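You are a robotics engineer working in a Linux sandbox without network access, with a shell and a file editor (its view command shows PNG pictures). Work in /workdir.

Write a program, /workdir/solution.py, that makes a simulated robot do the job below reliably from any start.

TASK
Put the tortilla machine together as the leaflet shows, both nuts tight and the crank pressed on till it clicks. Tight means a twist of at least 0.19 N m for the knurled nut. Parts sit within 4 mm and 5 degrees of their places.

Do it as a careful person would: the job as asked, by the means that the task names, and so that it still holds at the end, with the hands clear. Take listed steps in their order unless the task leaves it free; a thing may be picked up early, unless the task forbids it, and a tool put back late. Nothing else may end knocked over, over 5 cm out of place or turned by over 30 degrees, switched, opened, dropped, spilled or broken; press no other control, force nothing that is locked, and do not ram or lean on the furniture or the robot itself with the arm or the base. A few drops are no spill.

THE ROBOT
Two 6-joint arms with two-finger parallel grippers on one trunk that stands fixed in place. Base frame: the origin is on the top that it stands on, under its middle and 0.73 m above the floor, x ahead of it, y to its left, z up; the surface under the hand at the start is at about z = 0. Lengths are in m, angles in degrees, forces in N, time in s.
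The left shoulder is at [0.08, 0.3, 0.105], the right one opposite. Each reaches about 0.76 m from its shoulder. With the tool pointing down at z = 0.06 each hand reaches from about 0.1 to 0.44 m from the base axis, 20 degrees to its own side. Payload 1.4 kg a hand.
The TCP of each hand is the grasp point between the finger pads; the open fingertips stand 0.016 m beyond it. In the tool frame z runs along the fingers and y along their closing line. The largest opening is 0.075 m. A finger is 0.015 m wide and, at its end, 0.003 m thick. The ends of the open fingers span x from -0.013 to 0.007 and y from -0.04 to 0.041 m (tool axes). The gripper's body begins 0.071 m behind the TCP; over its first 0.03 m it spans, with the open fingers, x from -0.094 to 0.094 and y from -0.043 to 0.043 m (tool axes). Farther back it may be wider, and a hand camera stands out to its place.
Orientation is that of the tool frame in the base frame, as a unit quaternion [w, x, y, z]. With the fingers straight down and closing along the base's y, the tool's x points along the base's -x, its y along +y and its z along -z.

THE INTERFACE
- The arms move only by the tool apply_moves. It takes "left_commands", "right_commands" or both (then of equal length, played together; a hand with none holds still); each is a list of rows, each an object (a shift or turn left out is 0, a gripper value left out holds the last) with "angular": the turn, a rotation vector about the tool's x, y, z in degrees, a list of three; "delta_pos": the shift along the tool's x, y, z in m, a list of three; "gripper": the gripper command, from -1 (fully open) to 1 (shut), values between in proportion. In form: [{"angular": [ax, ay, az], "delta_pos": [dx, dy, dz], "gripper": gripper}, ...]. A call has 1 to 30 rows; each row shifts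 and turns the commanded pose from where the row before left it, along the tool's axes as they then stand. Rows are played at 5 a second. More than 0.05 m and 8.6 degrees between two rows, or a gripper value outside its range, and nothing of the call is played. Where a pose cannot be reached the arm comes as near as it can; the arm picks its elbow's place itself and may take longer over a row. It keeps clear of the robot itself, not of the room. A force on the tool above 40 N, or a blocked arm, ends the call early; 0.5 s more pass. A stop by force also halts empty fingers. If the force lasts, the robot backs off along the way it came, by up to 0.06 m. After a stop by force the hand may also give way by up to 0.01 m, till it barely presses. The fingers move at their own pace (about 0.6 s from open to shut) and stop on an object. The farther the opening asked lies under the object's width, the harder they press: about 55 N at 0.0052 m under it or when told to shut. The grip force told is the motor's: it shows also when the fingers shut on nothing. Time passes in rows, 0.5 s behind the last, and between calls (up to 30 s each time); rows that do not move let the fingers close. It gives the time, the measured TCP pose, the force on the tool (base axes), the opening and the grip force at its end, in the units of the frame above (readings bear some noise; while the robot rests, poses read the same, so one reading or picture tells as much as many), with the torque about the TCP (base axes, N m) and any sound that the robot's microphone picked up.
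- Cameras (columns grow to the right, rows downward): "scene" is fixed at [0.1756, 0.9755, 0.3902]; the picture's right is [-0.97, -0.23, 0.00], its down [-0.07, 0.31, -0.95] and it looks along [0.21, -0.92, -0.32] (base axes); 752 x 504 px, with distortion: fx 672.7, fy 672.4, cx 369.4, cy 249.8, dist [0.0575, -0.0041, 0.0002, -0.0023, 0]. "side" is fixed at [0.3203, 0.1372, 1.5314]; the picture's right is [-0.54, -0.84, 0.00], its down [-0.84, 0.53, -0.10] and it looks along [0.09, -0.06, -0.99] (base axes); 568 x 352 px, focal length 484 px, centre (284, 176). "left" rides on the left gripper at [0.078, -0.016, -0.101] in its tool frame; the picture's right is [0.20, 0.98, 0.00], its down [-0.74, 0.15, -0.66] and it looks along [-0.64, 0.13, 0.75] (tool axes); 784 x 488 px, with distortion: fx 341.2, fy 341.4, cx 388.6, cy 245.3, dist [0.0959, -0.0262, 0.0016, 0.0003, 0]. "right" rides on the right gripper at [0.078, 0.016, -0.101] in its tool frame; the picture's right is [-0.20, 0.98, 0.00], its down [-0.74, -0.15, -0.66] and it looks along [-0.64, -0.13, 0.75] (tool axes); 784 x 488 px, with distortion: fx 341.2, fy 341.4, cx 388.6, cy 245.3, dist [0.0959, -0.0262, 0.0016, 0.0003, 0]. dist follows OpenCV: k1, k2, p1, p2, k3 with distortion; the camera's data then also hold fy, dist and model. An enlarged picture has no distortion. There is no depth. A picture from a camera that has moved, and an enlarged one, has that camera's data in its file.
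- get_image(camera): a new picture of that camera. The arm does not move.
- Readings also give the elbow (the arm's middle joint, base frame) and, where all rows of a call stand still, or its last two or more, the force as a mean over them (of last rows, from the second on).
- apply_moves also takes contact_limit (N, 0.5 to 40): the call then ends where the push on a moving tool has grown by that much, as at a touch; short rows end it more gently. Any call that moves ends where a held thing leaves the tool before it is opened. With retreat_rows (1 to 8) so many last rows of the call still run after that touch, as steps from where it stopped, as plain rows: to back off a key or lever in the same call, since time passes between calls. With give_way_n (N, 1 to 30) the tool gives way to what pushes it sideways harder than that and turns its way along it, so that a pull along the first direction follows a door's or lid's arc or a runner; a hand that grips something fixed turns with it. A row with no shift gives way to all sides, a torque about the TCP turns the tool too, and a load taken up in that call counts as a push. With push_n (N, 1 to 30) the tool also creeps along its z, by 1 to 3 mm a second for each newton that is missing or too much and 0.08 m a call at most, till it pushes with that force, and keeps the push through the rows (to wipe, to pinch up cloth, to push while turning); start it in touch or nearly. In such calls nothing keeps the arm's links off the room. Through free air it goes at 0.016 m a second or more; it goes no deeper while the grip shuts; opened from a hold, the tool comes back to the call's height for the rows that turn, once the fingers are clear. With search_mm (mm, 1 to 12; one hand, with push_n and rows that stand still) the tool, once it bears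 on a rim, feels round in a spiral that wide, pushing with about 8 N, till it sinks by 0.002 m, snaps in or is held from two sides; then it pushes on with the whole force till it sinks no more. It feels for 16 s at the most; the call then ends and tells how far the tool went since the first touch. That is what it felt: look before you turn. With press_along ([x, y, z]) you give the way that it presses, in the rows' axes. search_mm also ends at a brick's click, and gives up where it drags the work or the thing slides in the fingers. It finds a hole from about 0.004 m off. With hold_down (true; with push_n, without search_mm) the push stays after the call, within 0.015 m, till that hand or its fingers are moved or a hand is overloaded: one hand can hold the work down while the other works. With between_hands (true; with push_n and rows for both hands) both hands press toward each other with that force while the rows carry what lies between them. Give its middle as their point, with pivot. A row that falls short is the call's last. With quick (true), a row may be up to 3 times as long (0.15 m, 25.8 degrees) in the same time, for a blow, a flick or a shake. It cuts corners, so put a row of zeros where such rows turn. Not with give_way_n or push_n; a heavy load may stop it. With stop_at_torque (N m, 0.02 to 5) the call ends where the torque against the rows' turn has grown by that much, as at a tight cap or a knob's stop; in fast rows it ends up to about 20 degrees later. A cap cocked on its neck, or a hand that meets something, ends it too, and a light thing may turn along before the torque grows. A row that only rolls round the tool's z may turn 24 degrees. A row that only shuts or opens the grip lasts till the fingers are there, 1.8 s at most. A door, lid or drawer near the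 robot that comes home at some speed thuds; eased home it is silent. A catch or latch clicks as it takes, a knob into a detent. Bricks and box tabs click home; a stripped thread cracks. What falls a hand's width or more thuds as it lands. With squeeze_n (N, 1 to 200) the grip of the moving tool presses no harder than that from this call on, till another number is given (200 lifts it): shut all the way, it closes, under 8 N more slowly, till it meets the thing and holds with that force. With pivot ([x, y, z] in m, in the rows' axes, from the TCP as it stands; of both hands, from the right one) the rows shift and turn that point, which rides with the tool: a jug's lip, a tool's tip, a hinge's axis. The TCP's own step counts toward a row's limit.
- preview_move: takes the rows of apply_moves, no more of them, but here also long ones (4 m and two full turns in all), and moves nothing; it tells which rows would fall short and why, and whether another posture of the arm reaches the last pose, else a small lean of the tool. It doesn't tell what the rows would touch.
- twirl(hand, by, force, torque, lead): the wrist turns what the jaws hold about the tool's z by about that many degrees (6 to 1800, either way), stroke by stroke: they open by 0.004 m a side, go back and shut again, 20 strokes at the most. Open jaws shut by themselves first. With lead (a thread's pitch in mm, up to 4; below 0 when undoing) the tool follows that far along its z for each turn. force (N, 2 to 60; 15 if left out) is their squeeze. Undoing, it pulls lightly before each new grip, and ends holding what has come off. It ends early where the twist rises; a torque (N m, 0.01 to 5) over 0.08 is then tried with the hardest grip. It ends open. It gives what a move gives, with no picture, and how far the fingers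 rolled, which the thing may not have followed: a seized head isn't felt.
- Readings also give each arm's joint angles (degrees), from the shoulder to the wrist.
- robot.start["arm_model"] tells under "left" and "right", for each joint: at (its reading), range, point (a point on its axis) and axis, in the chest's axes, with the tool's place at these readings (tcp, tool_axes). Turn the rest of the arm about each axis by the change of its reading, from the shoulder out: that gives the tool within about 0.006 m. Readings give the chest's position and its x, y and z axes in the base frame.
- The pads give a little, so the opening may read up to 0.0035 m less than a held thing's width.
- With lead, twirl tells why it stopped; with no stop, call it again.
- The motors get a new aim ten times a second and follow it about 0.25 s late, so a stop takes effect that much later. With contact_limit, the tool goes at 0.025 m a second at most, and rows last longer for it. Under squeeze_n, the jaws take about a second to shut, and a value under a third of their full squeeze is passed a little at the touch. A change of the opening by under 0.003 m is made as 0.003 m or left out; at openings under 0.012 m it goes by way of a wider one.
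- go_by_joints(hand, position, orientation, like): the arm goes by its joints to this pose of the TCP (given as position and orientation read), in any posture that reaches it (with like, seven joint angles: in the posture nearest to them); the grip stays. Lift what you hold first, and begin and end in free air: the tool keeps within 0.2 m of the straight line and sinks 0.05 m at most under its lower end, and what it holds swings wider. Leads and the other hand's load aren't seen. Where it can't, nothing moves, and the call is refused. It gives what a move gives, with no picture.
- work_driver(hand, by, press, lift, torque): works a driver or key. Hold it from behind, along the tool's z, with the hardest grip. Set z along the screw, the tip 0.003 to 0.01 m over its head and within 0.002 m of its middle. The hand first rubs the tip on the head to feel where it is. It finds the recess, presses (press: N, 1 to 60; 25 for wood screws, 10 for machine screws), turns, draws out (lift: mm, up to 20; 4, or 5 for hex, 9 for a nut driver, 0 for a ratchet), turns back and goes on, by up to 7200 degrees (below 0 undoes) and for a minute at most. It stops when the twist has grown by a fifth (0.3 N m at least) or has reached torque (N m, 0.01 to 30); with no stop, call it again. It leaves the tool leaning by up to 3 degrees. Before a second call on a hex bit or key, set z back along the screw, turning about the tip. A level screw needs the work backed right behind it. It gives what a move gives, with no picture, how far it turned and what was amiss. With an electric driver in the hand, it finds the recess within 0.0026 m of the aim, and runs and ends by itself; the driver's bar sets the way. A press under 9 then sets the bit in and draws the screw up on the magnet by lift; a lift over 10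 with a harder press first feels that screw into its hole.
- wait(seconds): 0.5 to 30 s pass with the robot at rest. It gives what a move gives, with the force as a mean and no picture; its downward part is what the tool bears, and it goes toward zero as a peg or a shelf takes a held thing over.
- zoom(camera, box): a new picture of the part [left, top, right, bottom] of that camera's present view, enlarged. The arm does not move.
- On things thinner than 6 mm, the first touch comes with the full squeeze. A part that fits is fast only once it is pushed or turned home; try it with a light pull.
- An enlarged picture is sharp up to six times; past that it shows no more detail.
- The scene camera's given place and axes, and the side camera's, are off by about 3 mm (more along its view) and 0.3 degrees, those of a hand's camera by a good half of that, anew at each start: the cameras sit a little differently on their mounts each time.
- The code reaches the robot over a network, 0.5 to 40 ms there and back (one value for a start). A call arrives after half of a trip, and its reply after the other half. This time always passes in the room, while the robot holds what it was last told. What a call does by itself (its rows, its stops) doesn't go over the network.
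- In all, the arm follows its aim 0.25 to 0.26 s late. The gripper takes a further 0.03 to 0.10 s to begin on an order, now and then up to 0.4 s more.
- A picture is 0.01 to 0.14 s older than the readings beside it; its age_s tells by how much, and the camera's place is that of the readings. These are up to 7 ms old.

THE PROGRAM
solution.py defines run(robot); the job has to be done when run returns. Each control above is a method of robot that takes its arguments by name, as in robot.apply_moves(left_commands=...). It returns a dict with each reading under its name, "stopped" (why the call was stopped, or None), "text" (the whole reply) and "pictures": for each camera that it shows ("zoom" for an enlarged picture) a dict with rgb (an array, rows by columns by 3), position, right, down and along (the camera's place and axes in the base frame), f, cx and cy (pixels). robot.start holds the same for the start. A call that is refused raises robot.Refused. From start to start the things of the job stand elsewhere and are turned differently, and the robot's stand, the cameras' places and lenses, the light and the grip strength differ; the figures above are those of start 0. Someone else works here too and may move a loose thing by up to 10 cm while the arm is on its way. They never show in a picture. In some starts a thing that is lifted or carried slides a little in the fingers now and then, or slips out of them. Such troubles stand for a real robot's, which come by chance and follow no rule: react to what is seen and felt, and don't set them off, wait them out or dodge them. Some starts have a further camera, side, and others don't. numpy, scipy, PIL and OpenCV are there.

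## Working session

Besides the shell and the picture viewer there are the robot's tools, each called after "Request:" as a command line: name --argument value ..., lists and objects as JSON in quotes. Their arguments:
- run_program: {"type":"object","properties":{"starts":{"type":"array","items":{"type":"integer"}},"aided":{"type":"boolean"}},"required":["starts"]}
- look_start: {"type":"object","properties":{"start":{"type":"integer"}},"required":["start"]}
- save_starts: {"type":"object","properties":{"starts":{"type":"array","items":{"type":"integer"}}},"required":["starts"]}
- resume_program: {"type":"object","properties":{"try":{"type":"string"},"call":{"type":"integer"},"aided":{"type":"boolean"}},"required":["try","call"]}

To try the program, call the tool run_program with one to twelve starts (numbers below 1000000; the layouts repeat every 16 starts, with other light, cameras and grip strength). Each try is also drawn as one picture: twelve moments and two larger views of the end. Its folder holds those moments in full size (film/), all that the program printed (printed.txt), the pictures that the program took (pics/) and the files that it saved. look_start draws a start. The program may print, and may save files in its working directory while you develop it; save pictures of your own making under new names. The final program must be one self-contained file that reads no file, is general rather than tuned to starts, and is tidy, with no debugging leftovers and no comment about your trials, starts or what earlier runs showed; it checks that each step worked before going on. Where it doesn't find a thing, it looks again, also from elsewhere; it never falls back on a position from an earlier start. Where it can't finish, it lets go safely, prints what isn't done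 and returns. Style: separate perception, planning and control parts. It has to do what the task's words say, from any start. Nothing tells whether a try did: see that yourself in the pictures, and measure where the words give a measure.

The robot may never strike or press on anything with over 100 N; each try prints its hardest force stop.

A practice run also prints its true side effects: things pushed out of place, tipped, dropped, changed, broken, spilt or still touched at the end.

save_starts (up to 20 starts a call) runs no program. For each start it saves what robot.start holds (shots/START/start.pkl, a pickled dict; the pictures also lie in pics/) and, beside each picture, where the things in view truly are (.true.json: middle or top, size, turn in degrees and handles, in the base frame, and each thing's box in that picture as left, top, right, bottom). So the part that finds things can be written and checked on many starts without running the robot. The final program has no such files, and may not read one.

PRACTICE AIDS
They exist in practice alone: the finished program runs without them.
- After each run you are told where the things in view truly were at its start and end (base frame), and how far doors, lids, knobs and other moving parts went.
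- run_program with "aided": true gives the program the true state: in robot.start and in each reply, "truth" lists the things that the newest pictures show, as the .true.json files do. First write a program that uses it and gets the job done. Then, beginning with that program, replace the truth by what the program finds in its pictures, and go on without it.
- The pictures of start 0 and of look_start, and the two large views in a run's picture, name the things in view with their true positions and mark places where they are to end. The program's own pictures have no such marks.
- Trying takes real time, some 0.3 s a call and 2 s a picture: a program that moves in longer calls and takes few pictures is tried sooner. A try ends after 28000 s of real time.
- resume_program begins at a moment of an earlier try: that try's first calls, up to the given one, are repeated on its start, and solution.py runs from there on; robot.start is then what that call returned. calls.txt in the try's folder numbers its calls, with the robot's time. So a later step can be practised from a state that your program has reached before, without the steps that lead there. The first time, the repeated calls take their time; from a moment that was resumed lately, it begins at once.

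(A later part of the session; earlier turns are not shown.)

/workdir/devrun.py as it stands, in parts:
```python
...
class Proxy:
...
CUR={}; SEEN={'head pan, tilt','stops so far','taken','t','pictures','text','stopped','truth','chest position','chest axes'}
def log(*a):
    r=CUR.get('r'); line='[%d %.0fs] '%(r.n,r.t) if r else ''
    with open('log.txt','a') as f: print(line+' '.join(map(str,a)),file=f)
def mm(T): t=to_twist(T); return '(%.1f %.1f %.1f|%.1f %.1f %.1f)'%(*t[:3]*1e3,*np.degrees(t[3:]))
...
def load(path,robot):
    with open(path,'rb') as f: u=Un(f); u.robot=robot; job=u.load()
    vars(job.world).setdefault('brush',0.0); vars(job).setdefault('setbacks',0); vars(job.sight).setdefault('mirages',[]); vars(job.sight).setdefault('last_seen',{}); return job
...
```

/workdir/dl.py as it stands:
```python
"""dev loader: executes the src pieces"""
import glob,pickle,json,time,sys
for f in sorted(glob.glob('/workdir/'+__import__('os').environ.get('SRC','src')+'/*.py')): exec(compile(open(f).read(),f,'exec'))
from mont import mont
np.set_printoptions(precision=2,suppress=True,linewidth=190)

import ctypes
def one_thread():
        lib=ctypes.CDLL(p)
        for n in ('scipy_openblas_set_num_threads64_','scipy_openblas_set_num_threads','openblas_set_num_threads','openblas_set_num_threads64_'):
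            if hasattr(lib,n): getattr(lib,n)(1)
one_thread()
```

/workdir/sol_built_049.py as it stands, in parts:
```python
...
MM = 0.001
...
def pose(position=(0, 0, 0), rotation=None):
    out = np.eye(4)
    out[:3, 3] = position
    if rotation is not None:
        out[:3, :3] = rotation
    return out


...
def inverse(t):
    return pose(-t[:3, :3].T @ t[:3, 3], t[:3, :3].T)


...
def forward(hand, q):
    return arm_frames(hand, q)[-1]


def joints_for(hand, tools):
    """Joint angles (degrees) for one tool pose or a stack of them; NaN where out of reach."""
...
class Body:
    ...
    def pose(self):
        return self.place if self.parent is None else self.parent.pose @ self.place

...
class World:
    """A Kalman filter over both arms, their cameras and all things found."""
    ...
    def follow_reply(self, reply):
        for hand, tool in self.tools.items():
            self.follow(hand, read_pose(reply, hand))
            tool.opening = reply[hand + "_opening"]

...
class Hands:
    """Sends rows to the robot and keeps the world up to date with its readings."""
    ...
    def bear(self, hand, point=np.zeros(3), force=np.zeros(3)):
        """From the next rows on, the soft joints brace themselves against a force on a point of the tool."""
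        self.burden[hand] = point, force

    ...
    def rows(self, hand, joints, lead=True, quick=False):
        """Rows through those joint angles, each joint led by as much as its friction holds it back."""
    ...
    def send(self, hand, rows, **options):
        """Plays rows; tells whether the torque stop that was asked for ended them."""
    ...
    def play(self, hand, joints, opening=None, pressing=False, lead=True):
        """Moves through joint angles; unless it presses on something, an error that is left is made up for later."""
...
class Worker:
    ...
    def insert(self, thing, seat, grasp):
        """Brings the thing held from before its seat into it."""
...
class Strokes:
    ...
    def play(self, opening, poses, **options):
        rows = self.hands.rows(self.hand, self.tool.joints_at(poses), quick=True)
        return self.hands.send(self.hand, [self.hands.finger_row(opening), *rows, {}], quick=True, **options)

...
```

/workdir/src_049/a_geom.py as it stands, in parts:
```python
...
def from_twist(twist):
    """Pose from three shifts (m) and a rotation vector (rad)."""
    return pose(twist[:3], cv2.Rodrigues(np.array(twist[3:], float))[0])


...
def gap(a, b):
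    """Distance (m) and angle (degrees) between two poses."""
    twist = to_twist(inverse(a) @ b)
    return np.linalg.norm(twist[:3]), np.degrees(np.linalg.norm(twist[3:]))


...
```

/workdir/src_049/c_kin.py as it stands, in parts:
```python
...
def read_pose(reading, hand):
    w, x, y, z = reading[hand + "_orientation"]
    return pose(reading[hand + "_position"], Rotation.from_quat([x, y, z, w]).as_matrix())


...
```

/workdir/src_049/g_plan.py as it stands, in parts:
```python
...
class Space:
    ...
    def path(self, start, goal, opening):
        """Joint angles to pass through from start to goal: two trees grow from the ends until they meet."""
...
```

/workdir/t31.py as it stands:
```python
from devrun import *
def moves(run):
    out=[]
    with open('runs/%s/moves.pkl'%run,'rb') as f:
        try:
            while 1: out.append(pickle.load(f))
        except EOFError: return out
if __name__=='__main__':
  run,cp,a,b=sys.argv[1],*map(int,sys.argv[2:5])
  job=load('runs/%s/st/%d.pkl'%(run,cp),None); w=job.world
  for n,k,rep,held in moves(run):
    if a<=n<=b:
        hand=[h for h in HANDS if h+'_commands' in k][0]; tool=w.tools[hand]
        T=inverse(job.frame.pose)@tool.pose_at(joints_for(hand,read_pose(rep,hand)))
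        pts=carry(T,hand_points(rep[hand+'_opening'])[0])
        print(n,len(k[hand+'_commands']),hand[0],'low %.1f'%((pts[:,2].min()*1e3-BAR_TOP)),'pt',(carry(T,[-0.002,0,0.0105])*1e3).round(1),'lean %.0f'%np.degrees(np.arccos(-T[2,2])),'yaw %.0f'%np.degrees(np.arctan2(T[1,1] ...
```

View /workdir/v/end_right.jpg

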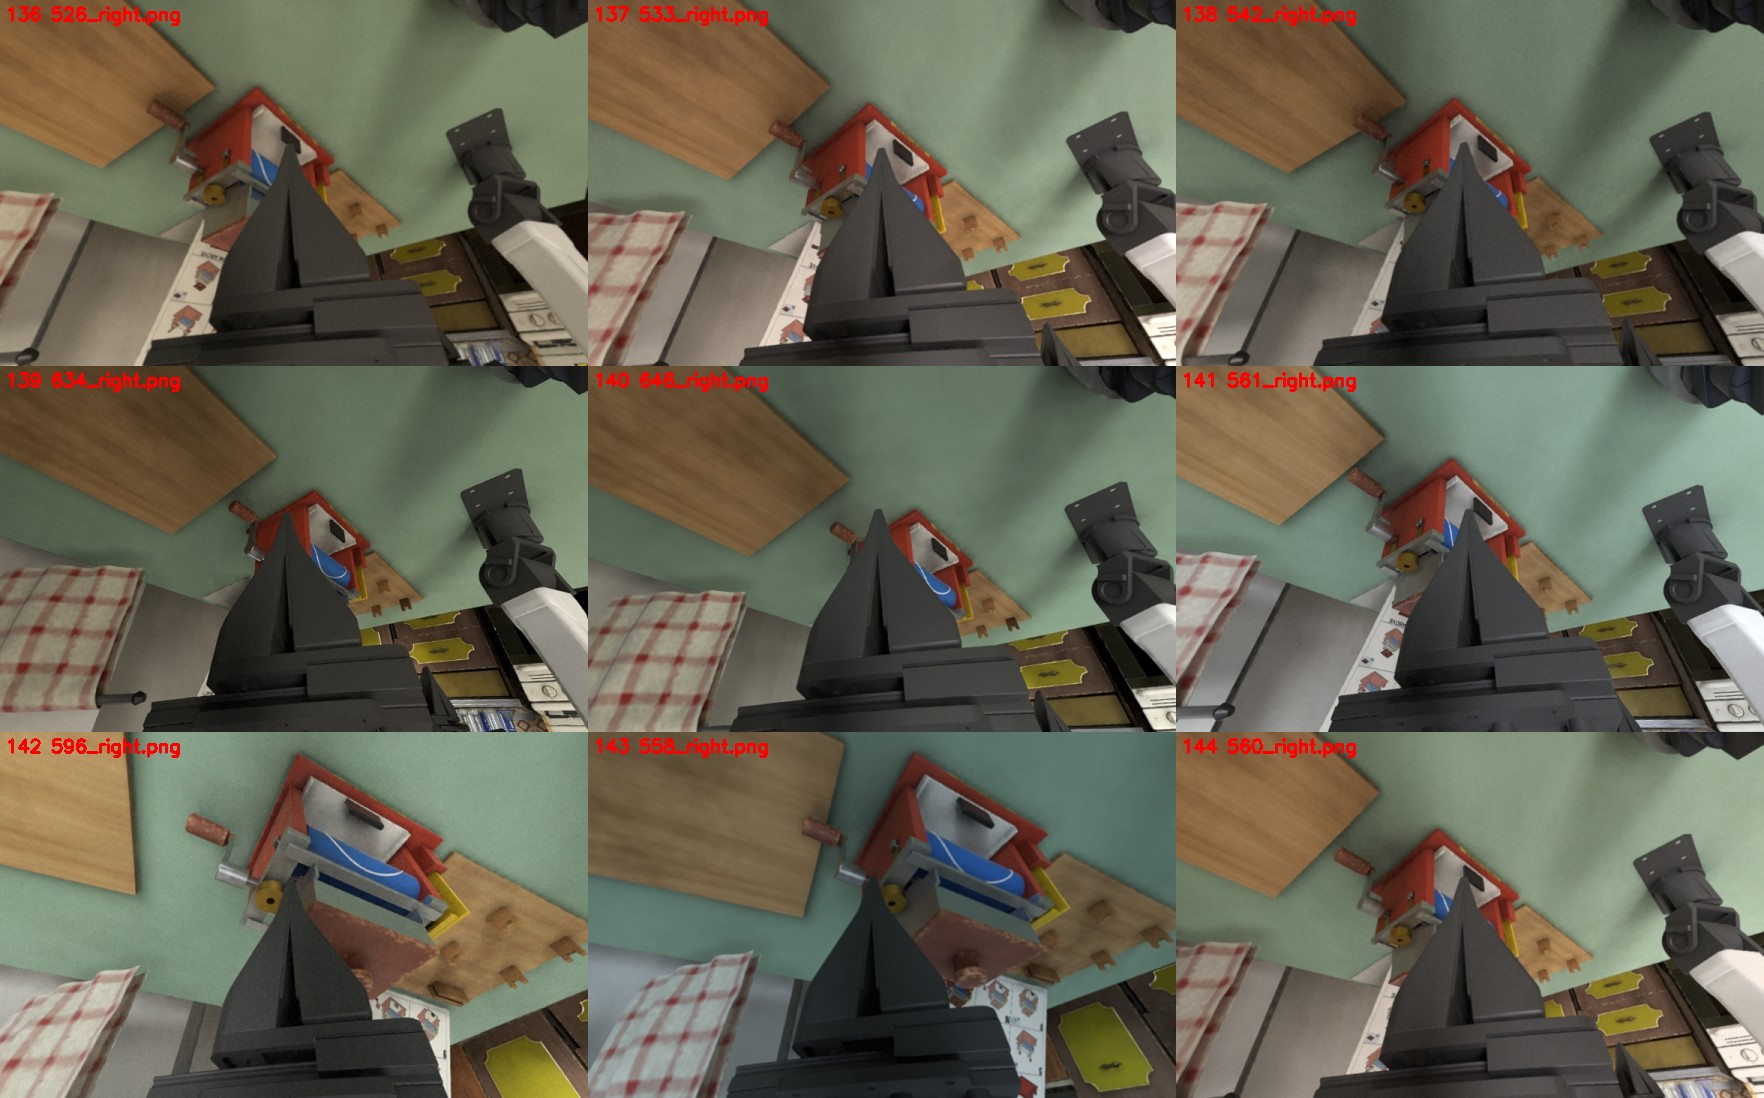

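```bash
cd /workdir && sed -n '491,594p' runs/049_start140/calls.txt | awk '{printf "%s:%s%s ", $1,$2,($4=="get_image"?"P":"")}'; echo; for r in 136 137 138 139 141 142 143 144; do tail -32 runs/049_start$r/calls.txt | awk '{printf "%s", ($4=="get_image"?"P":".")}'; echo " $r"; done; python crop.py 049_start140 497:230,120,560,384 503 520 526 571 577; grep -l "does not click" runs/*/printed.txt; grep -h -B1 -A1 "SOUND" runs/047_start*/log.txt | grep -i "pressed\|lower\|SOUND" | cut -c1-150 | head -30
```

```text
491:854.3P 492:859.2 493:859.2P 494:861.6 495:862.5 496:864.5 497:864.5P 498:865.9 499:866.8 500:867.7 501:868.7 502:869.6 503:869.6P 504:871.0 505:871.9 506:872.9 507:873.8 508:874.7 509:875.6 510:877.1 511:878.0 512:880.1 513:881.1 514:882.2 515:882.2P 516:883.6 517:885.5 518:885.5P 519:887.9 520:887.9P 521:889.3 522:890.2 523:891.1 524:892.1 525:893.0 526:893.0P 527:894.4 528:895.3 529:896.3 530:897.2 531:898.1 532:899.1 533:900.0 534:901.4 535:902.4 536:904.5 537:905.4 538:910.0 539:910.0P 540:912.1 541:919.3 542:920.2 543:921.1 544:921.2P 545:921.3P 546:922.7 547:923.6 548:924.5 549:925.5 550:925.5P 551:927.0 552:928.5 553:928.5P 554:935.5 555:936.4 556:938.0 557:938.0P 558:939.6 559:939.6P 560:941.7 561:943.3 562:944.4 563:946.1 564:946.2P 565:950.6 566:950.6P 567:953.0 568:954.1 569:956.0 570:957.9 571:958.0P 572:959.3 573:960.2 574:961.2 575:962.1 576:963.0 577:963.0P 578:964.5 579:965.4 580:966.3 581:967.3 582:968.2 583:969.1 584:970.0 585:971.0 586:972.4 587:973.3 588:974.7 589:976.2 590:976.2P 591:982.9 592:986.9 593:986.9P 594:991.7 
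PP..P.....P............P..P..P.. 136
...P.....P.............P..P..P.. 137
.P.P.....P.............P..P..P.. 138
..........P............P..P..P.. 139
PP........P............P..P..P.. 141
.P.P.....P.............P..P..P.. 142
...P.....P.............P..P..P.. 143
..P.....P..............P..P..P.. 144
runs/049_start140/printed.txt
[500 892s] SOUND ['heard: snap']
[486 889s] SOUND ['heard: snap']
[324 617s] SOUND ['heard: thud']
[596 1100s] SOUND ['heard: snap']
[642 1146s] SOUND ['heard: snap']
[573 1024s] SOUND ['heard: snap']
[504 918s] SOUND ['heard: snap']
[573 1075s] SOUND ['heard: snap']
```

View /workdir/v/a.jpg

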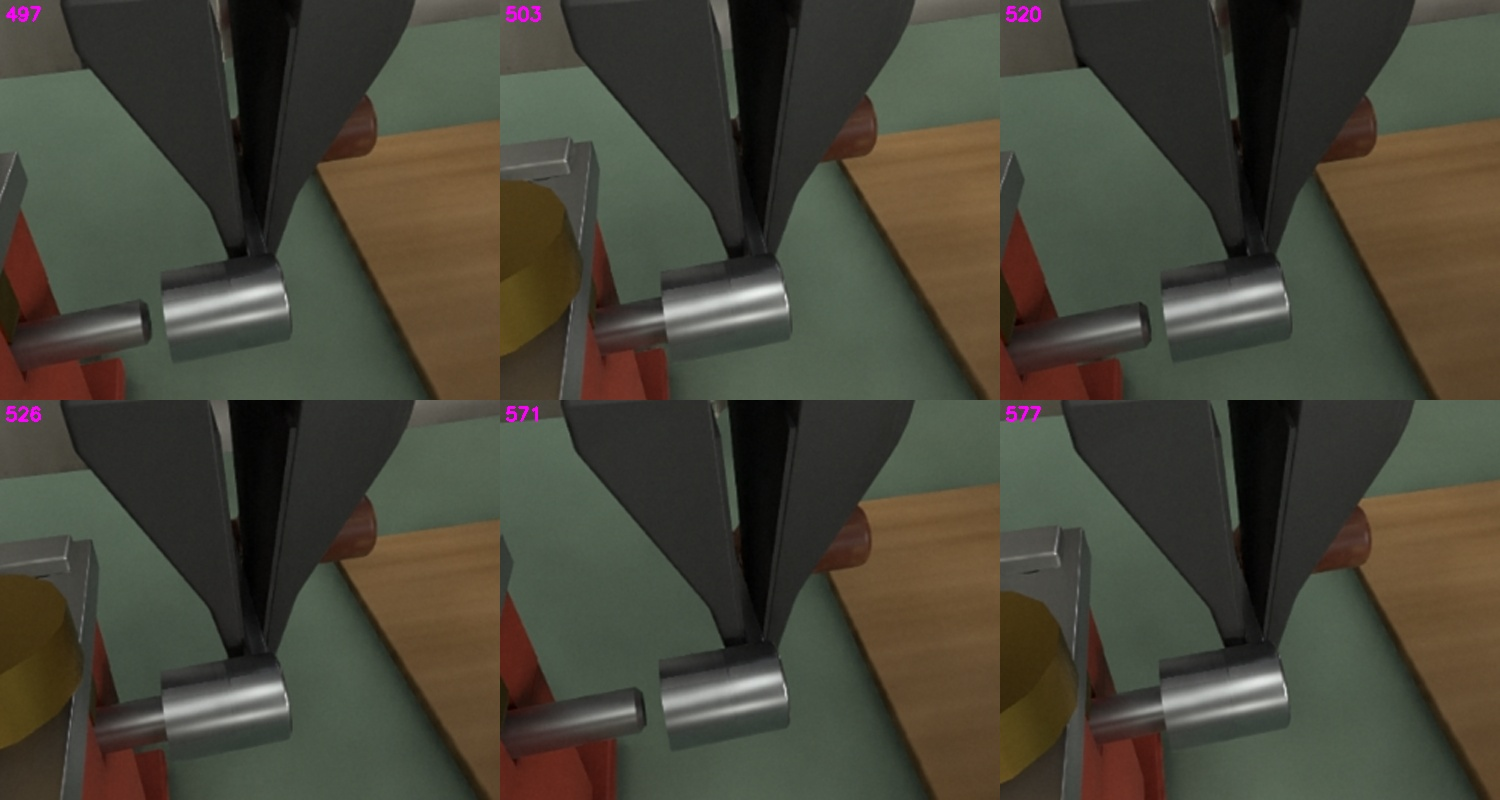

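```bash
cd /workdir && cat > t90.py <<'E'
from t31 import *
import glob
for d in sorted(glob.glob('runs/047_start*')+glob.glob('runs/038_start*')+glob.glob('runs/035_start*')+glob.glob('runs/033_start*')):
    run=d[5:]
    if not os.path.exists(d+'/moves.pkl'): continue
    M=moves(run); ks=[i for i,m in enumerate(M) if 'snap' in str(m[2].get('heard'))]
    if not ks: continue
    k=ks[-1]; a=k
    while M[a-1][0]==M[a][0]-1: a-=1
    h='right' if 'right_commands' in M[k][1] else 'left'
    print(run,h[0],'level',2*(k-a+1),'Fy',[int(round(m[2][h+'_contact_force'][1])) for m in M[a:k+3]],[ (i-a+1,m[2]['stopped'][:70]) for i,m in list(enumerate(M))[a:k+3] if m[2].get('stopped')])
E
python t90.py; sed -n '/^def yielding/,/^$/p' src/c_kin.py; grep -n "STIFF\|COMPL" src/c_kin.py
```

```text
033_start109 r level 14 Fy [-3, -2, -5, -8, -8, -13, -11, -5, -2] []
033_start110 r level 14 Fy [-2, -2, -5, -6, -10, -11, -12, -6, -2] []
033_start111 r level 16 Fy [-4, -5, -6, -5, -10, -12, -15, -17, -7, -3] []
033_start112 r level 16 Fy [-3, -2, -5, -7, -9, -12, -12, -14, -12, -2] []
033_start113 r level 14 Fy [-3, -5, -5, -7, -8, -12, -11, -6, 1] []
033_start114 r level 14 Fy [-4, -4, 1, -7, -12, -9, -17, -12, 4] []
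033_start115 r level 16 Fy [-2, -4, -6, -9, -9, -10, -14, -16, -10, -3] []
033_start116 r level 14 Fy [-1, -4, -6, -8, -9, -11, -11, -5, -1] []
033_start117 r level 14 Fy [-5, -4, -4, -8, -12, -10, -15, -10, 0] []
035_start800 r level 14 Fy [-4, -5, -6, -7, -12, -10, -13, -6, 1] []
035_start801 r level 18 Fy [-3, 0, -4, -7, -8, -10, -11, -13, -15, -8, -1] []
035_start802 r level 16 Fy [-4, -6, 3, -5, -8, -9, -13, -12, -7, 2] []
035_start803 r level 18 Fy [-2, -5, -10, -7, -14, -12, -12, -14, -16, -10, -1] []
035_start804 r level 16 Fy [-2, -3, -5, -7, -9, -11, -12, -13, -9, -2] []
035_start805 r level 16 Fy [-3, -1, -6, -8, -9, -11, -12, -16, -8, -2] []
035_start811 r level 18 Fy [-3, -6, -4, -8, -9, -12, -13, -16, -17, -9, -1] []
035_start815 r level 14 Fy [-2, -4, -6, -8, -9, -10, -12, -7, -1] []
038_start125 r level 14 Fy [-3, -4, -8, -6, -9, -11, -11, -6, 1] []
038_start803 r level 16 Fy [-4, -4, -7, -6, -5, -11, -11, -14, -4, -4] []
038_start806 r level 16 Fy [-2, -3, -6, -8, -10, -12, -13, -15, -7, -1] []
038_start808 r level 14 Fy [-4, -4, -6, -8, -9, -10, -13, -7, -1] []
038_start809 r level 18 Fy [-3, -3, -6, -6, -10, -12, -10, -18, -15, -12, -6] []
038_start810 r level 16 Fy [-2, -1, -6, -7, -10, -9, -13, -15, -8, -4] []
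038_start812 r level 16 Fy [-3, -6, -3, -8, -12, -12, -13, -1, -2, 1] [(8, 'stopped in row 2 (right hand): the arm was blocked; the commanded pose')]
038_start813 r level 16 Fy [-4, -6, -6, -6, -8, -11, -13, -14, -8, -2] []
047_start128 r level 14 Fy [-3, -5, -5, -8, -8, -11, -10, -5, 0] []
047_start308 r level 16 Fy [-2, -4, -5, -8, -10, -12, -14, -15, -8, -4] []
047_start319 r level 16 Fy [-4, -5, -6, -8, -8, -12, -13, -16, -9, -2] []
047_start332 l level 14 Fy [-2, -10, -6, -8, -9, -10, -14, -6, -1] []
047_start336 r level 14 Fy [-6, -5, -6, -7, -9, -14, -10, -8, 0] []
047_start356 r level 18 Fy [-4, -4, -8, -10, -10, -13, -14, -17, -17, -13, -5] []
047_start357 r level 18 Fy [-3, -6, -5, -10, -4, -11, -17, -15, -18, -10, -5] []
def yielding(hand, q, point, force):
    """How far (degrees) the joints give way to a force, in the base's axes, on a point in the tool's axes."""
    local = forward(hand, q)[:3, :3].T @ force
    return COMPLIANCE * np.degrees(np.r_[local, np.cross(point, local)] @ joint_twists(hand, q))

8:COMPLIANCE = np.array([0.72, 0.72, 0.72, 5.7, 5.7, 5.7])  # degrees per N m
75:    return COMPLIANCE * np.degrees(np.r_[local, np.cross(point, local)] @ joint_twists(hand, q))
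```

```bash
cd /workdir && cat > t91.py <<'E'
from t31 import *
import glob
out=[]
for d in sorted(glob.glob('runs/047_start*')+glob.glob('runs/038_start*')+glob.glob('runs/035_start*')+glob.glob('runs/033_start*')+glob.glob('runs/029_start*')+glob.glob('runs/02[5-8]_start*')):
    run=d[5:]
    if not os.path.exists(d+'/moves.pkl'): continue
    M=moves(run)
    for m in M:
        if 'blocked' in str(m[2].get('stopped')): print('BLOCK',run,m[0],m[3],m[2]['stopped'][:40],[l for l in m[2]['text'].split('\n') if 'block' in l][:1] if run.endswith('812') else '')
    ks=[i for i,m in enumerate(M) if 'snap' in str(m[2].get('heard'))]
    if not ks: continue
    k=ks[-1]; a=k
    while M[a-1][0]==M[a][0]-1: a-=1
    h='right' if 'right_commands' in M[k][1] else 'left'
    aim=read_pose(M[a-1][2],h); gs=[]
    for m in M[a:k+1]:
        before=aim
        for r in m[1][h+'_commands']: aim=aim@from_twist(np.r_[r.get('delta_pos',[0,0,0]),np.radians(r.get('angular',[0,0,0]))])
        gs.append(gap(aim,read_pose(m[2],h)))
    out.append((gs[-1][0],'%s %s lay %d lvl %d gap before %.1f/%.1f at snap %.1f mm %.1f deg step %.1f %s'%(run,h[0],int(run.split('start')[1])%16,2*(k-a+1),gs[-2][0]*1e3,gs[-2][1],gs[-1][0]*1e3,gs[-1][1],gap(before,aim)[0]*1e3,'BLOCKED' if M[k][2].get('stopped') else '')))
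for _,l in sorted(out)[::-1][:14]: print(l)
E
python t91.py
```

```text
BLOCK 038_start812 540 ['crank'] stopped in row 2 (right hand): the arm w ['stopped in row 2 (right hand): the arm was blocked; the commanded pose is now the measured one']
035_start811 r lay 11 lvl 18 gap before 100.5/22.2 at snap 112.7 mm 24.7 deg step 13.5 
038_start812 r lay 12 lvl 16 gap before 88.5/19.5 at snap 109.0 mm 24.2 deg step 13.5 BLOCKED
035_start803 r lay 3 lvl 18 gap before 95.3/21.2 at snap 107.2 mm 23.8 deg step 12.9 
025_start18 r lay 2 lvl 16 gap before 87.3/19.4 at snap 100.0 mm 22.1 deg step 13.5 
035_start802 r lay 2 lvl 16 gap before 85.5/19.3 at snap 97.9 mm 22.0 deg step 13.5 
026_start43 r lay 11 lvl 16 gap before 84.9/18.9 at snap 96.7 mm 21.5 deg step 13.1 
035_start801 r lay 1 lvl 18 gap before 85.6/19.4 at snap 96.0 mm 21.9 deg step 11.8 
033_start115 r lay 3 lvl 16 gap before 84.4/18.8 at snap 95.9 mm 21.4 deg step 12.8 
047_start356 r lay 4 lvl 18 gap before 84.8/19.5 at snap 95.5 mm 21.8 deg step 11.4 
047_start357 r lay 5 lvl 18 gap before 85.0/18.7 at snap 95.2 mm 21.0 deg step 11.3 
038_start803 r lay 3 lvl 16 gap before 83.6/18.9 at snap 95.1 mm 21.4 deg step 12.9 
026_start36 r lay 4 lvl 18 gap before 83.9/19.3 at snap 93.7 mm 21.6 deg step 11.4 
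038_start809 r lay 9 lvl 18 gap before 81.5/18.1 at snap 91.3 mm 20.4 deg step 10.9 
038_start810 r lay 10 lvl 16 gap before 79.0/17.9 at snap 89.9 mm 20.3 deg step 12.1 
```

```bash
cd /workdir && sed -n '/^class Tool/,/^class World/p' src/e_world.py | head -60; sed -n '/def follow(/,/def follow_picture/p' src/e_world.py; sed -n '/^class World/,/def add/p' src/e_world.py; grep -h "approach crank" runs/047_start*/log.txt runs/038_start812/log.txt | cut -c1-120 | head -12
```

```text
class Tool(Body):
    """A hand: its reading, bent by the joints' offsets and sag, shifted, and a small rest that drifts."""

    REST, PLAY = spread(1.2, 1.2, 1.2, 0.3, 0.3, 0.3), spread(0.3, 0.3, 0.3, 0.08, 0.08, 0.08)
    BEND, OFFSET = np.diag([1.0, 1.0, 1.0, 9.0, 9.0, 9.0] + [0.5] * 5), np.eye(3) * (15 * MM) ** 2

    def __init__(self, hand, extend, reading):
        super().__init__(extend(self.REST), np.eye(4))
        self.hand, self.opening = hand, reading[hand + "_opening"]
        self.bend, self.bend_cells = np.zeros(11), extend(self.BEND)
        self.offset, self.offset_cells = np.zeros(3), extend(self.OFFSET)
        self.q = joints_for(hand, read_pose(reading, hand))

    @property
    def pose(self):
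        return self.pose_at(self.q)

    def true_joints(self, q):
        return q + bending(q) @ self.bend

    def pose_at(self, q):
        return pose(self.offset) @ forward(self.hand, self.true_joints(q)) @ self.place

    def joints_at(self, tools):
        """The joint readings at which the tool truly has that pose, or those poses."""
        true = joints_for(self.hand, pose(-self.offset) @ tools @ inverse(self.place))
        return true - bending(true - bending(true) @ self.bend) @ self.bend

    def rates(self, size):
        out = super().rates(size)
        out[:, self.bend_cells] = joint_twists(self.hand, self.true_joints(self.q)) @ bending(self.q)
        out[:3, self.offset_cells] = self.pose[:3, :3].T
        return out

    def correct(self, change):
        super().correct(change)
        self.bend, self.offset = self.bend + change[self.bend_cells], self.offset + change[self.offset_cells]


class World:
    def follow(self, hand, read):
        """Takes over a tool's pose as read; what was learnt of the hand's rest fades as it moves."""
        tool, q = self.tools[hand], joints_for(hand, read)
        if np.isnan(q).any():
            return
        travel = np.linalg.norm(q - tool.q)
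        kept = np.exp(-(travel / 45) ** 1.5)
        tool.q, tool.place = q, from_twist(to_twist(tool.place) * kept)
        self.cov[tool.cells] *= kept
        self.cov[:, tool.cells] *= kept
        self.loosen(tool, (1 - kept ** 2) * Tool.REST + min(travel / 0.5, 1) ** 2 * Tool.PLAY)

    def follow_reply(self, reply):
        for hand, tool in self.tools.items():
            self.follow(hand, read_pose(reply, hand))
            tool.opening = reply[hand + "_opening"]

    def follow_picture(self, hand, picture):
class World:
    """A Kalman filter over both arms, their cameras and all things found."""

    FLOOR = spread(0.15, 0.15, 0.15, 0.12, 0.12, 0.12)

    def __init__(self, start):
        self.cov, self.bodies, self.things, self.rack, self.brush = np.zeros((0, 0)), [], [], None, 0.0
        self.tools, self.cameras, self.told_mounts = {}, {}, {}
        for hand in HANDS:
            tool = Tool(hand, self.extend, start)
            mount = inverse(read_pose(start, hand)) @ camera_pose(start["pictures"][hand])
            self.tools[hand], self.told_mounts[hand] = tool, mount
            self.cameras[hand] = Body(self.extend(spread(1.5, 1.5, 2, 0.2, 0.2, 0.2)), mount, tool)
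            self.bodies += [tool, self.cameras[hand]]
            self.learn(None, tool, Match(tool.pose, np.linalg.inv(spread(4, 4, 4, 30, 30, 30))))

    def extend(self, cov):
        old = len(self.cov)
        self.cov = np.pad(self.cov, (0, len(cov)))
        self.cov[old:, old:] = cov
        return slice(old, len(self.cov))

    def add(self, kind, place, cov, parent=None):
[469 850s] approach crank right c1.8 rel0.0 w4.8 (19.5 -22.8 10.0|0.0 180.0 0.0) 
[458 855s] approach crank right c1.3 rel0.0 w4.8 (19.5 -22.8 10.0|0.0 180.0 0.0) 
[565 1064s] approach crank right c2.0 rel0.0 w4.8 (17.8 -22.8 9.5|0.0 170.0 0.0) 
[531 937s] approach crank right c5.6 rel0.0 w4.8 (17.3 -22.8 7.7|0.0 150.0 0.0) 
[613 1113s] approach crank left c3.5 rel0.0 w4.8 (19.5 -22.8 10.0|0.0 180.0 0.0) 
[544 987s] approach crank right c1.4 rel0.0 w4.8 (19.5 -22.8 10.0|0.0 180.0 0.0) 
[474 882s] approach crank right c2.7 rel0.0 w4.8 (19.5 -22.8 10.0|0.0 180.0 0.0) 
[544 1040s] approach crank right c3.7 rel0.0 w4.8 (16.2 -22.8 8.7|0.0 160.0 0.0) 
[511 887s] approach crank right c2.3 rel0.0 w4.8 (19.5 -22.8 10.0|0.0 180.0 0.0) 
```

```bash
cd /workdir && cat > solution.py <<'E'
import sys; sys.path.insert(0,'/workdir')
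from devrun import *
import types
@guarded
def run(robot):
    st=dict(pickle.load(open('/workdir/shots/12/start.pkl','rb'))); w=World(st); r=Proxy(robot); CUR['r']=r
    CUR['job']=types.SimpleNamespace(world=w)
    r.start=robot.wait(seconds=0.5); w.follow_reply(r.start); H=Hands(r,w); h='right'; tool=w.tools[h]
    point=np.array([19.5,22.8,10])*MM; q0=tool.q.copy(); T0=forward(h,q0); way=-T0[:3,1]*np.sign(T0[1,1])
    q=joints_for(h,pose(-2*MM*way)@T0); log('q',q0,'way',way)
    def tell(tag): log(tag,'F',H.reply[h+'_contact_force'],'T',H.reply[h+'_wrist_torque'],'moved',mm(inverse(T0)@forward(h,tool.q)),'lag',mm(inverse(forward(h,tool.q))@H.aim[h]),'dq',joints_for(h,H.aim[h])-tool.q,H.reply.get('heard'))
    def relax():
        H.bear(h); H.aim[h]=forward(h,tool.q) if H.reply.get('stopped') else H.aim[h]; H.play(h,[q0]*2,lead=False); tell('relaxed')
    def level(f): H.bear(h,point,f*way); return H.rows(h,[q],lead=False)
    def A():
        for f in range(2,26,2): H.send(h,level(f)+[{}]); tell('A%d'%f)
    def B():
        H.send(h,[row for f in range(2,24,2) for row in level(f)]+[{}]); tell('B')
    def C(top):
        def go():
            along=(-way@T0[:3,:3]).tolist()
            H.send(h,[row for f in np.linspace(0,top,9)[1:] for row in level(f)]+[{}]*4,push_n=top,press_along=along); tell('C%d'%top); log(H.reply['text'][:600])
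            H.aim[h]=forward(h,tool.q)
        return go
    for m in (A,A,B,B,C(14),C(20)):
        try: m()
        except Trouble as t: log('TROUBLE',t); tell('after')
        relax()
E
```

```text
(no output)
```

Request:
resume_program --try "049_start140" --call 503 --aided true

```text
start 140: the program ran to its end; ended at 907 s after 28 calls; force stops 0; side effects: tm crank is still touched; picture: runs/050_start140/film.png
truly, at the start (base frame, m): tortilla machine frame middle [0.325, 0.145, 0.062], turned -90.0 degrees; white roller middle [0.375, 0.453, 0.035], turned -180.0 degrees; blue roller middle [0.295, 0.464, 0.035], turned -180.0 degrees; bearing bar middle [0.44, 0.34, 0.022], turned -90.0 degrees; bearing bar middle [0.44, 0.288, 0.022], turned -90.0 degrees; gear guard middle [0.469, 0.485, 0.058], turned 0.0 degrees; dough hopper middle [0.476, -0.136, 0.034], turned -92.0 degrees; hopper lid middle [0.438, -0.308, 0.025], turned -96.0 degrees; tortilla slide middle [0.349, -0.125, 0.023], turned -92.0 degrees; knurled nut middle [0.427, 0.387, 0.016], turned 108.0 degrees; knurled nut middle [0.289, 0.3, 0.016], turned -90.0 degrees; machine crank middle [0.348, -0.284, 0.018], turned -2.0 degrees; parts board middle [0.404, -0.202, 0.004], turned -92.0 degrees; parts board middle [0.38, 0.415, 0.02], turned -90.0 degrees; tortilla machine leaflet middle [0.623, 0.414, 0.133], turned -89.0 degrees; pot cloth middle [0.656, -0.334, 0.222], its own corners [[0.739, -0.252, 0.134], [0.563, -0.382, 0.12], [0.57, -0.412, 0.143], [0.751, -0.277, 0.127]], 14% lying open
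truly, at the end (base frame, m): tortilla machine frame middle [0.327, 0.147, 0.062], turned -88.0 degrees; white roller middle [0.351, 0.127, 0.08], turned 2.0 degrees; blue roller middle [0.304, 0.14, 0.08], turned -178.0 degrees; bearing bar middle [0.326, 0.203, 0.1], turned -88.0 degrees; bearing bar middle [0.33, 0.067, 0.099], turned -88.0 degrees; gear guard middle [0.325, 0.226, 0.062], turned -88.0 degrees; dough hopper middle [0.327, 0.135, 0.131], turned -88.0 degrees; hopper lid middle [0.327, 0.135, 0.168], turned -89.0 degrees; tortilla slide middle [0.324, 0.134, 0.027], turned -88.0 degrees; knurled nut middle [0.325, 0.203, 0.12], turned -95.0 degrees; knurled nut middle [0.33, 0.068, 0.12], turned -63.0 degrees; machine crank middle [0.379, 0.016, 0.088], turned 2.0 degrees; parts board middle [0.38, 0.415, 0.02], turned -90.0 degrees; parts board middle [0.404, -0.202, 0.004], turned -92.0 degrees; glass cloth middle [0.665, -0.092, 0.151], its own corners [[0.763, -0.155, 0.049], [0.587, -0.017, 0.047], [0.576, -0.029, 0.05], [0.745, -0.17, 0.05]], 13% lying open; tortilla machine leaflet middle [0.623, 0.414, 0.133], turned -89.0 degrees
truly, parts that move: second towel arm turns from 0 (shut) to 122 (open) degrees: 77 at the start, 77 to 77 on the way, 77 at the end; third towel arm turns from 0 (shut) to 122 (open) degrees: 117 at the start, 117 to 117 on the way, 117 at the end; lowest towel arm turns from 0 (shut) to 122 (open) degrees: 42 at the start, 42 to 42 on the way, 42 at the end
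```

```bash
cd /workdir && cp solution.py x_press.py && cp sol_built_049.py solution.py; grep -v KEY runs/050_start140/log.txt | cut -c1-260
```

```text
[0 0s] q [46.96 35.57 63.34 68.09 99.74 45.38] way [ 0.01 -1.   -0.04]
[1 872s] A2 F [-1.5, -2.9, -1.6] T [-0.01, -0.01, 0.03] moved (0.7 3.2 -0.0|-0.5 0.1 0.3) lag (-2.6 11.9 -1.7|-2.3 -0.7 0.4) dq [ 0.44  0.26 -0.82 -1.57 -0.95  0.49] None
[2 872s] A4 F [4.6, 0.9, 1.8] T [-0.21, 0.06, -0.04] moved (0.7 4.5 -0.6|-0.9 0.1 0.2) lag (-4.6 23.8 -3.4|-4.8 -1.3 1.1) dq [ 0.82  0.25 -1.05 -3.54 -2.12  1.27] None
[3 874s] A6 F [6.2, 1.4, 2.4] T [-0.28, 0.0, 0.07] moved (0.3 5.0 -0.7|-1.0 -0.0 0.4) lag (-6.0 36.4 -6.2|-7.6 -1.8 1.6) dq [ 1.23  0.24 -1.34 -5.54 -3.55  1.88] None
[4 874s] A8 F [1.3, -6.4, -0.1] T [-0.2, 0.02, 0.01] moved (0.6 5.6 -0.5|-1.0 -0.0 0.4) lag (-7.9 48.8 -10.0|-10.5 -2.3 2.1) dq [ 1.58  0.1  -1.51 -7.69 -4.97  2.53] None
[5 875s] A10 F [-0.7, -9.8, -2.4] T [-0.13, -0.04, 0.1] moved (0.5 6.2 -0.6|-1.0 -0.0 0.5) lag (-9.2 61.1 -14.2|-13.4 -2.7 2.4) dq [ 1.96 -0.09 -1.52 -9.96 -6.4   3.1 ] None
[6 876s] A12 F [-2.8, -15.2, -3.8] T [-0.16, -0.01, 0.15] moved (0.6 7.0 -0.6|-1.2 -0.1 0.6) lag (-10.5 73.2 -18.7|-16.1 -3.0 2.7) dq [  2.33   0.01  -2.06 -11.75  -7.76   3.68] None
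[7 877s] A14 F [-0.5, -15.4, -1.9] T [-0.08, -0.09, 0.13] moved (0.6 8.1 -0.9|-1.2 -0.0 0.5) lag (-11.7 84.7 -23.8|-19.0 -3.4 3.2) dq [  2.69  -0.35  -1.73 -14.26  -9.09   4.43] None
[8 878s] A16 F [-6.0, -23.8, -6.0] T [-0.05, -0.13, 0.25] moved (0.4 8.9 -0.6|-1.4 -0.0 0.7) lag (-12.3 96.4 -29.7|-21.7 -3.7 3.3) dq [  3.11  -0.41  -2.04 -16.18 -10.35   5.04] None
[9 880s] SOUND ['heard: snap']
[9 880s] STOP apply_moves stopped in row 2 (right hand): the arm was blocked; the commanded pose is now the measured one
[9 880s] TROUBLE the right hand was stopped (stopped in row 2 (right hand): the arm was blocked; the commanded pose is now the measured one)
[9 880s] after F [0.9, -1.0, -0.9] T [-0.09, 0.02, 0.02] moved (2.3 0.5 -0.0|0.6 0.1 0.1) lag (0.0 0.0 0.0|0.0 0.0 0.0) dq [ 0. -0.  0. -0. -0.  0.] snap
[10 880s] relaxed F [-0.1, -0.7, 0.6] T [-0.13, 0.01, -0.03] moved (1.3 0.5 0.4|0.2 0.2 0.3) lag (-0.8 -0.3 -0.2|-0.1 -0.1 -0.2) dq [-0.07 -0.08  0.05 -0.14  0.01 -0.29] None
[11 881s] A2 F [-3.0, -3.8, -0.9] T [-0.07, -0.07, -0.01] moved (1.1 5.1 0.6|-0.9 0.1 0.2) lag (-3.1 10.1 -2.4|-1.9 -0.8 0.5) dq [ 0.33  0.22 -0.96 -1.16 -0.73  0.49] None
[12 882s] A4 F [-1.2, -5.4, -0.4] T [-0.07, -0.03, 0.01] moved (1.0 6.0 0.2|-0.9 0.1 0.2) lag (-4.9 22.3 -4.3|-4.8 -1.3 1.1) dq [ 0.68 -0.03 -0.77 -3.56 -2.15  1.13] None
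[13 883s] A6 F [0.1, -7.2, -0.2] T [-0.15, 0.01, 0.05] moved (1.0 6.5 0.2|-1.0 0.1 0.4) lag (-6.6 34.9 -7.2|-7.6 -1.9 1.6) dq [ 1.09 -0.08 -1.05 -5.61 -3.5   1.73] None
[14 884s] A8 F [-4.0, -13.3, -2.9] T [-0.13, -0.01, 0.11] moved (0.8 7.0 -0.0|-1.1 -0.0 0.5) lag (-8.0 47.5 -10.4|-10.4 -2.3 2.0) dq [ 1.48 -0.06 -1.38 -7.61 -4.93  2.32] None
[15 885s] A10 F [-2.3, -12.1, -2.7] T [-0.1, -0.06, 0.08] moved (0.7 7.5 -0.2|-1.2 -0.0 0.5) lag (-9.4 59.9 -14.4|-13.2 -2.7 2.4) dq [ 1.9  -0.14 -1.56 -9.72 -6.26  3.04] None
[16 886s] A12 F [-0.7, -14.1, -1.6] T [-0.12, -0.14, 0.12] moved (0.8 8.2 -0.4|-1.3 -0.0 0.5) lag (-10.8 72.0 -18.8|-16.0 -3.1 2.8) dq [  2.27  -0.2   -1.77 -11.83  -7.6    3.71] None
[17 887s] A14 F [-2.3, -15.9, -2.7] T [-0.14, -0.09, 0.1] moved (0.7 8.9 -0.2|-1.3 -0.1 0.8) lag (-11.6 84.0 -24.3|-18.9 -3.3 2.9) dq [  2.61  -0.31  -1.96 -13.92  -9.14   4.14] None
[18 888s] STOP apply_moves stopped in row 2 (right hand): the arm was blocked; the commanded pose is now the measured one
[18 888s] TROUBLE the right hand was stopped (stopped in row 2 (right hand): the arm was blocked; the commanded pose is now the measured one)
[18 888s] after F [2.7, 3.2, 1.1] T [-0.07, 0.02, -0.01] moved (1.8 0.5 -0.1|0.6 0.1 0.1) lag (0.0 0.0 0.0|0.0 0.0 0.0) dq [-0.  0. -0.  0.  0. -0.] None
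[19 889s] relaxed F [1.4, 0.7, 1.8] T [-0.2, 0.08, -0.03] moved (0.9 1.7 0.3|-0.2 0.3 0.3) lag (-0.5 -1.0 -0.2|0.1 -0.2 -0.2) dq [-0.04 -0.16  0.19 -0.09  0.22 -0.21] None
[20 893s] STOP apply_moves stopped in row 12 (right hand): the arm was blocked; the commanded pose is now the measured one
[20 893s] TROUBLE the right hand was stopped (stopped in row 12 (right hand): the arm was blocked; the commanded pose is now the measured one)
[20 893s] after F [1.7, 0.8, 0.8] T [-0.02, 0.05, -0.05] moved (2.4 0.3 0.1|0.6 -0.0 0.0) lag (0.0 0.0 0.0|0.0 0.0 0.0) dq [ 0. -0.  0. -0. -0.  0.] None
[21 894s] relaxed F [1.6, 0.5, 1.5] T [-0.15, 0.05, -0.03] moved (1.5 0.8 0.4|-0.1 0.3 0.4) lag (-0.9 -0.5 -0.3|0.0 -0.2 -0.2) dq [-0.03 -0.04 -0.04 -0.04  0.16 -0.27] None
[22 897s] STOP apply_moves stopped in row 12 (right hand): the arm was blocked; the commanded pose is now the measured one
[22 897s] TROUBLE the right hand was stopped (stopped in row 12 (right hand): the arm was blocked; the commanded pose is now the measured one)
[22 897s] after F [0.3, -1.5, -0.3] T [-0.03, 0.06, -0.04] moved (2.5 0.4 0.3|0.8 0.0 0.0) lag (0.0 0.0 0.0|0.0 0.0 0.0) dq [-0.  0. -0.  0. -0.  0.] None
[23 898s] relaxed F [-0.3, -1.1, -1.7] T [-0.19, -0.01, -0.01] moved (1.0 2.9 0.1|-0.3 0.2 0.4) lag (-0.1 -0.3 -0.0|0.0 -0.0 -0.0) dq [-0.02 -0.03  0.04 -0.01  0.03 -0.06] None
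[24 902s] STOP apply_moves stopped in row 12 (right hand): the arm was blocked; the commanded pose is now the measured one
[24 902s] TROUBLE the right hand was stopped (stopped in row 12 (right hand): the arm was blocked; the commanded pose is now the measured one)
[24 902s] after F [0.6, -1.6, -0.5] T [0.44, 0.01, 0.0] moved (1.5 1.6 0.3|3.8 2.6 -0.1) lag (0.0 0.0 0.0|0.0 0.0 0.0) dq [ 0. -0.  0. -0.  0. -0.] None
[25 902s] relaxed F [1.3, 2.3, 1.6] T [-0.2, 0.08, -0.01] moved (0.4 3.7 0.7|-0.3 0.1 0.3) lag (-0.0 -0.4 -0.1|0.0 -0.0 -0.0) dq [-0.02 -0.05  0.06 -0.    0.02 -0.05] None
[26 905s] C20 F [-2.6, -29.3, -7.2] T [0.46, -0.04, 0.48] moved (-4.7 16.0 0.5|2.1 1.1 -0.0) lag (-9.0 110.3 -51.6|-31.1 -5.3 4.3) dq [  3.22  -7.95  10.35 -29.38 -14.95   5.87] None
[26 905s] t: 905.4
left_position: [0.2606, 0.4167, 0.208]
left_orientation: [0.109, -0.26, 0.959, 0.029]
left_contact_force: [-0.4, -0.6, 1.1]
left_mean force: [-0.09, -0.25, -0.29]
left_wrist_torque: [0.03, 0.02, -0.01]
left_opening: 0.0
left_gripper_force: 42.1
left_joint angles: [-30.2, -7.9, 0.0, 91.9, 83.0, 89.9, 0.2]
left_elbow: [0.046, 0.2919, 0.3671]
right_position: [0.3692, 0.0464, 0.0987]
right_orientation: [0.13, -0.002, 0.992, 0.005]
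right_contact_force: [-2.6, -29.3, -7.2]
right_mean force: [-4.28, -30.99, -6.21]
right_wrist_torque: [0.46, -0.04, 0.48]
right_opening: 0.0048
right_gripper_fo
[27 907s] STOP apply_moves stopped in row 2 (right hand): the arm was blocked; the commanded pose is now the measured one
[27 907s] Traceback (most recent call last):
  File "/workdir/devrun.py", line 113, in run
    try: f(robot)
         ~^^^^^^^
  File "solution.py", line 28, in run
    relax()
    ~~~~~^^
  File "solution.py", line 13, in relax
    H.bear(h); H.aim[h]=forward(h,tool.q) if H.reply.get('stopped') else H.aim[h]; H.play(h,[q0]*2,lead=False); tell('relaxed')
                                                                                   ~~~~~~^^^^^^^^^^^^^^^^^^^^^
  File "/workdir/src/h_control.py", line 83, in play
    self.send(hand, rows)
    ~~~~~~~~~^^^^^^^^^^^^
  File "/workdir/devrun.py", line 40, in g
    out=f(s,*a,**k)
  File "/workdir/src/h_control.py", line 75, in send
    raise Trouble(f"the {hand} hand was stopped ({stopped})")
dl.Trouble: the right hand was stopped (stopped in row 2 (right hand): the arm was blocked; the commanded pose is now the measured one)
```

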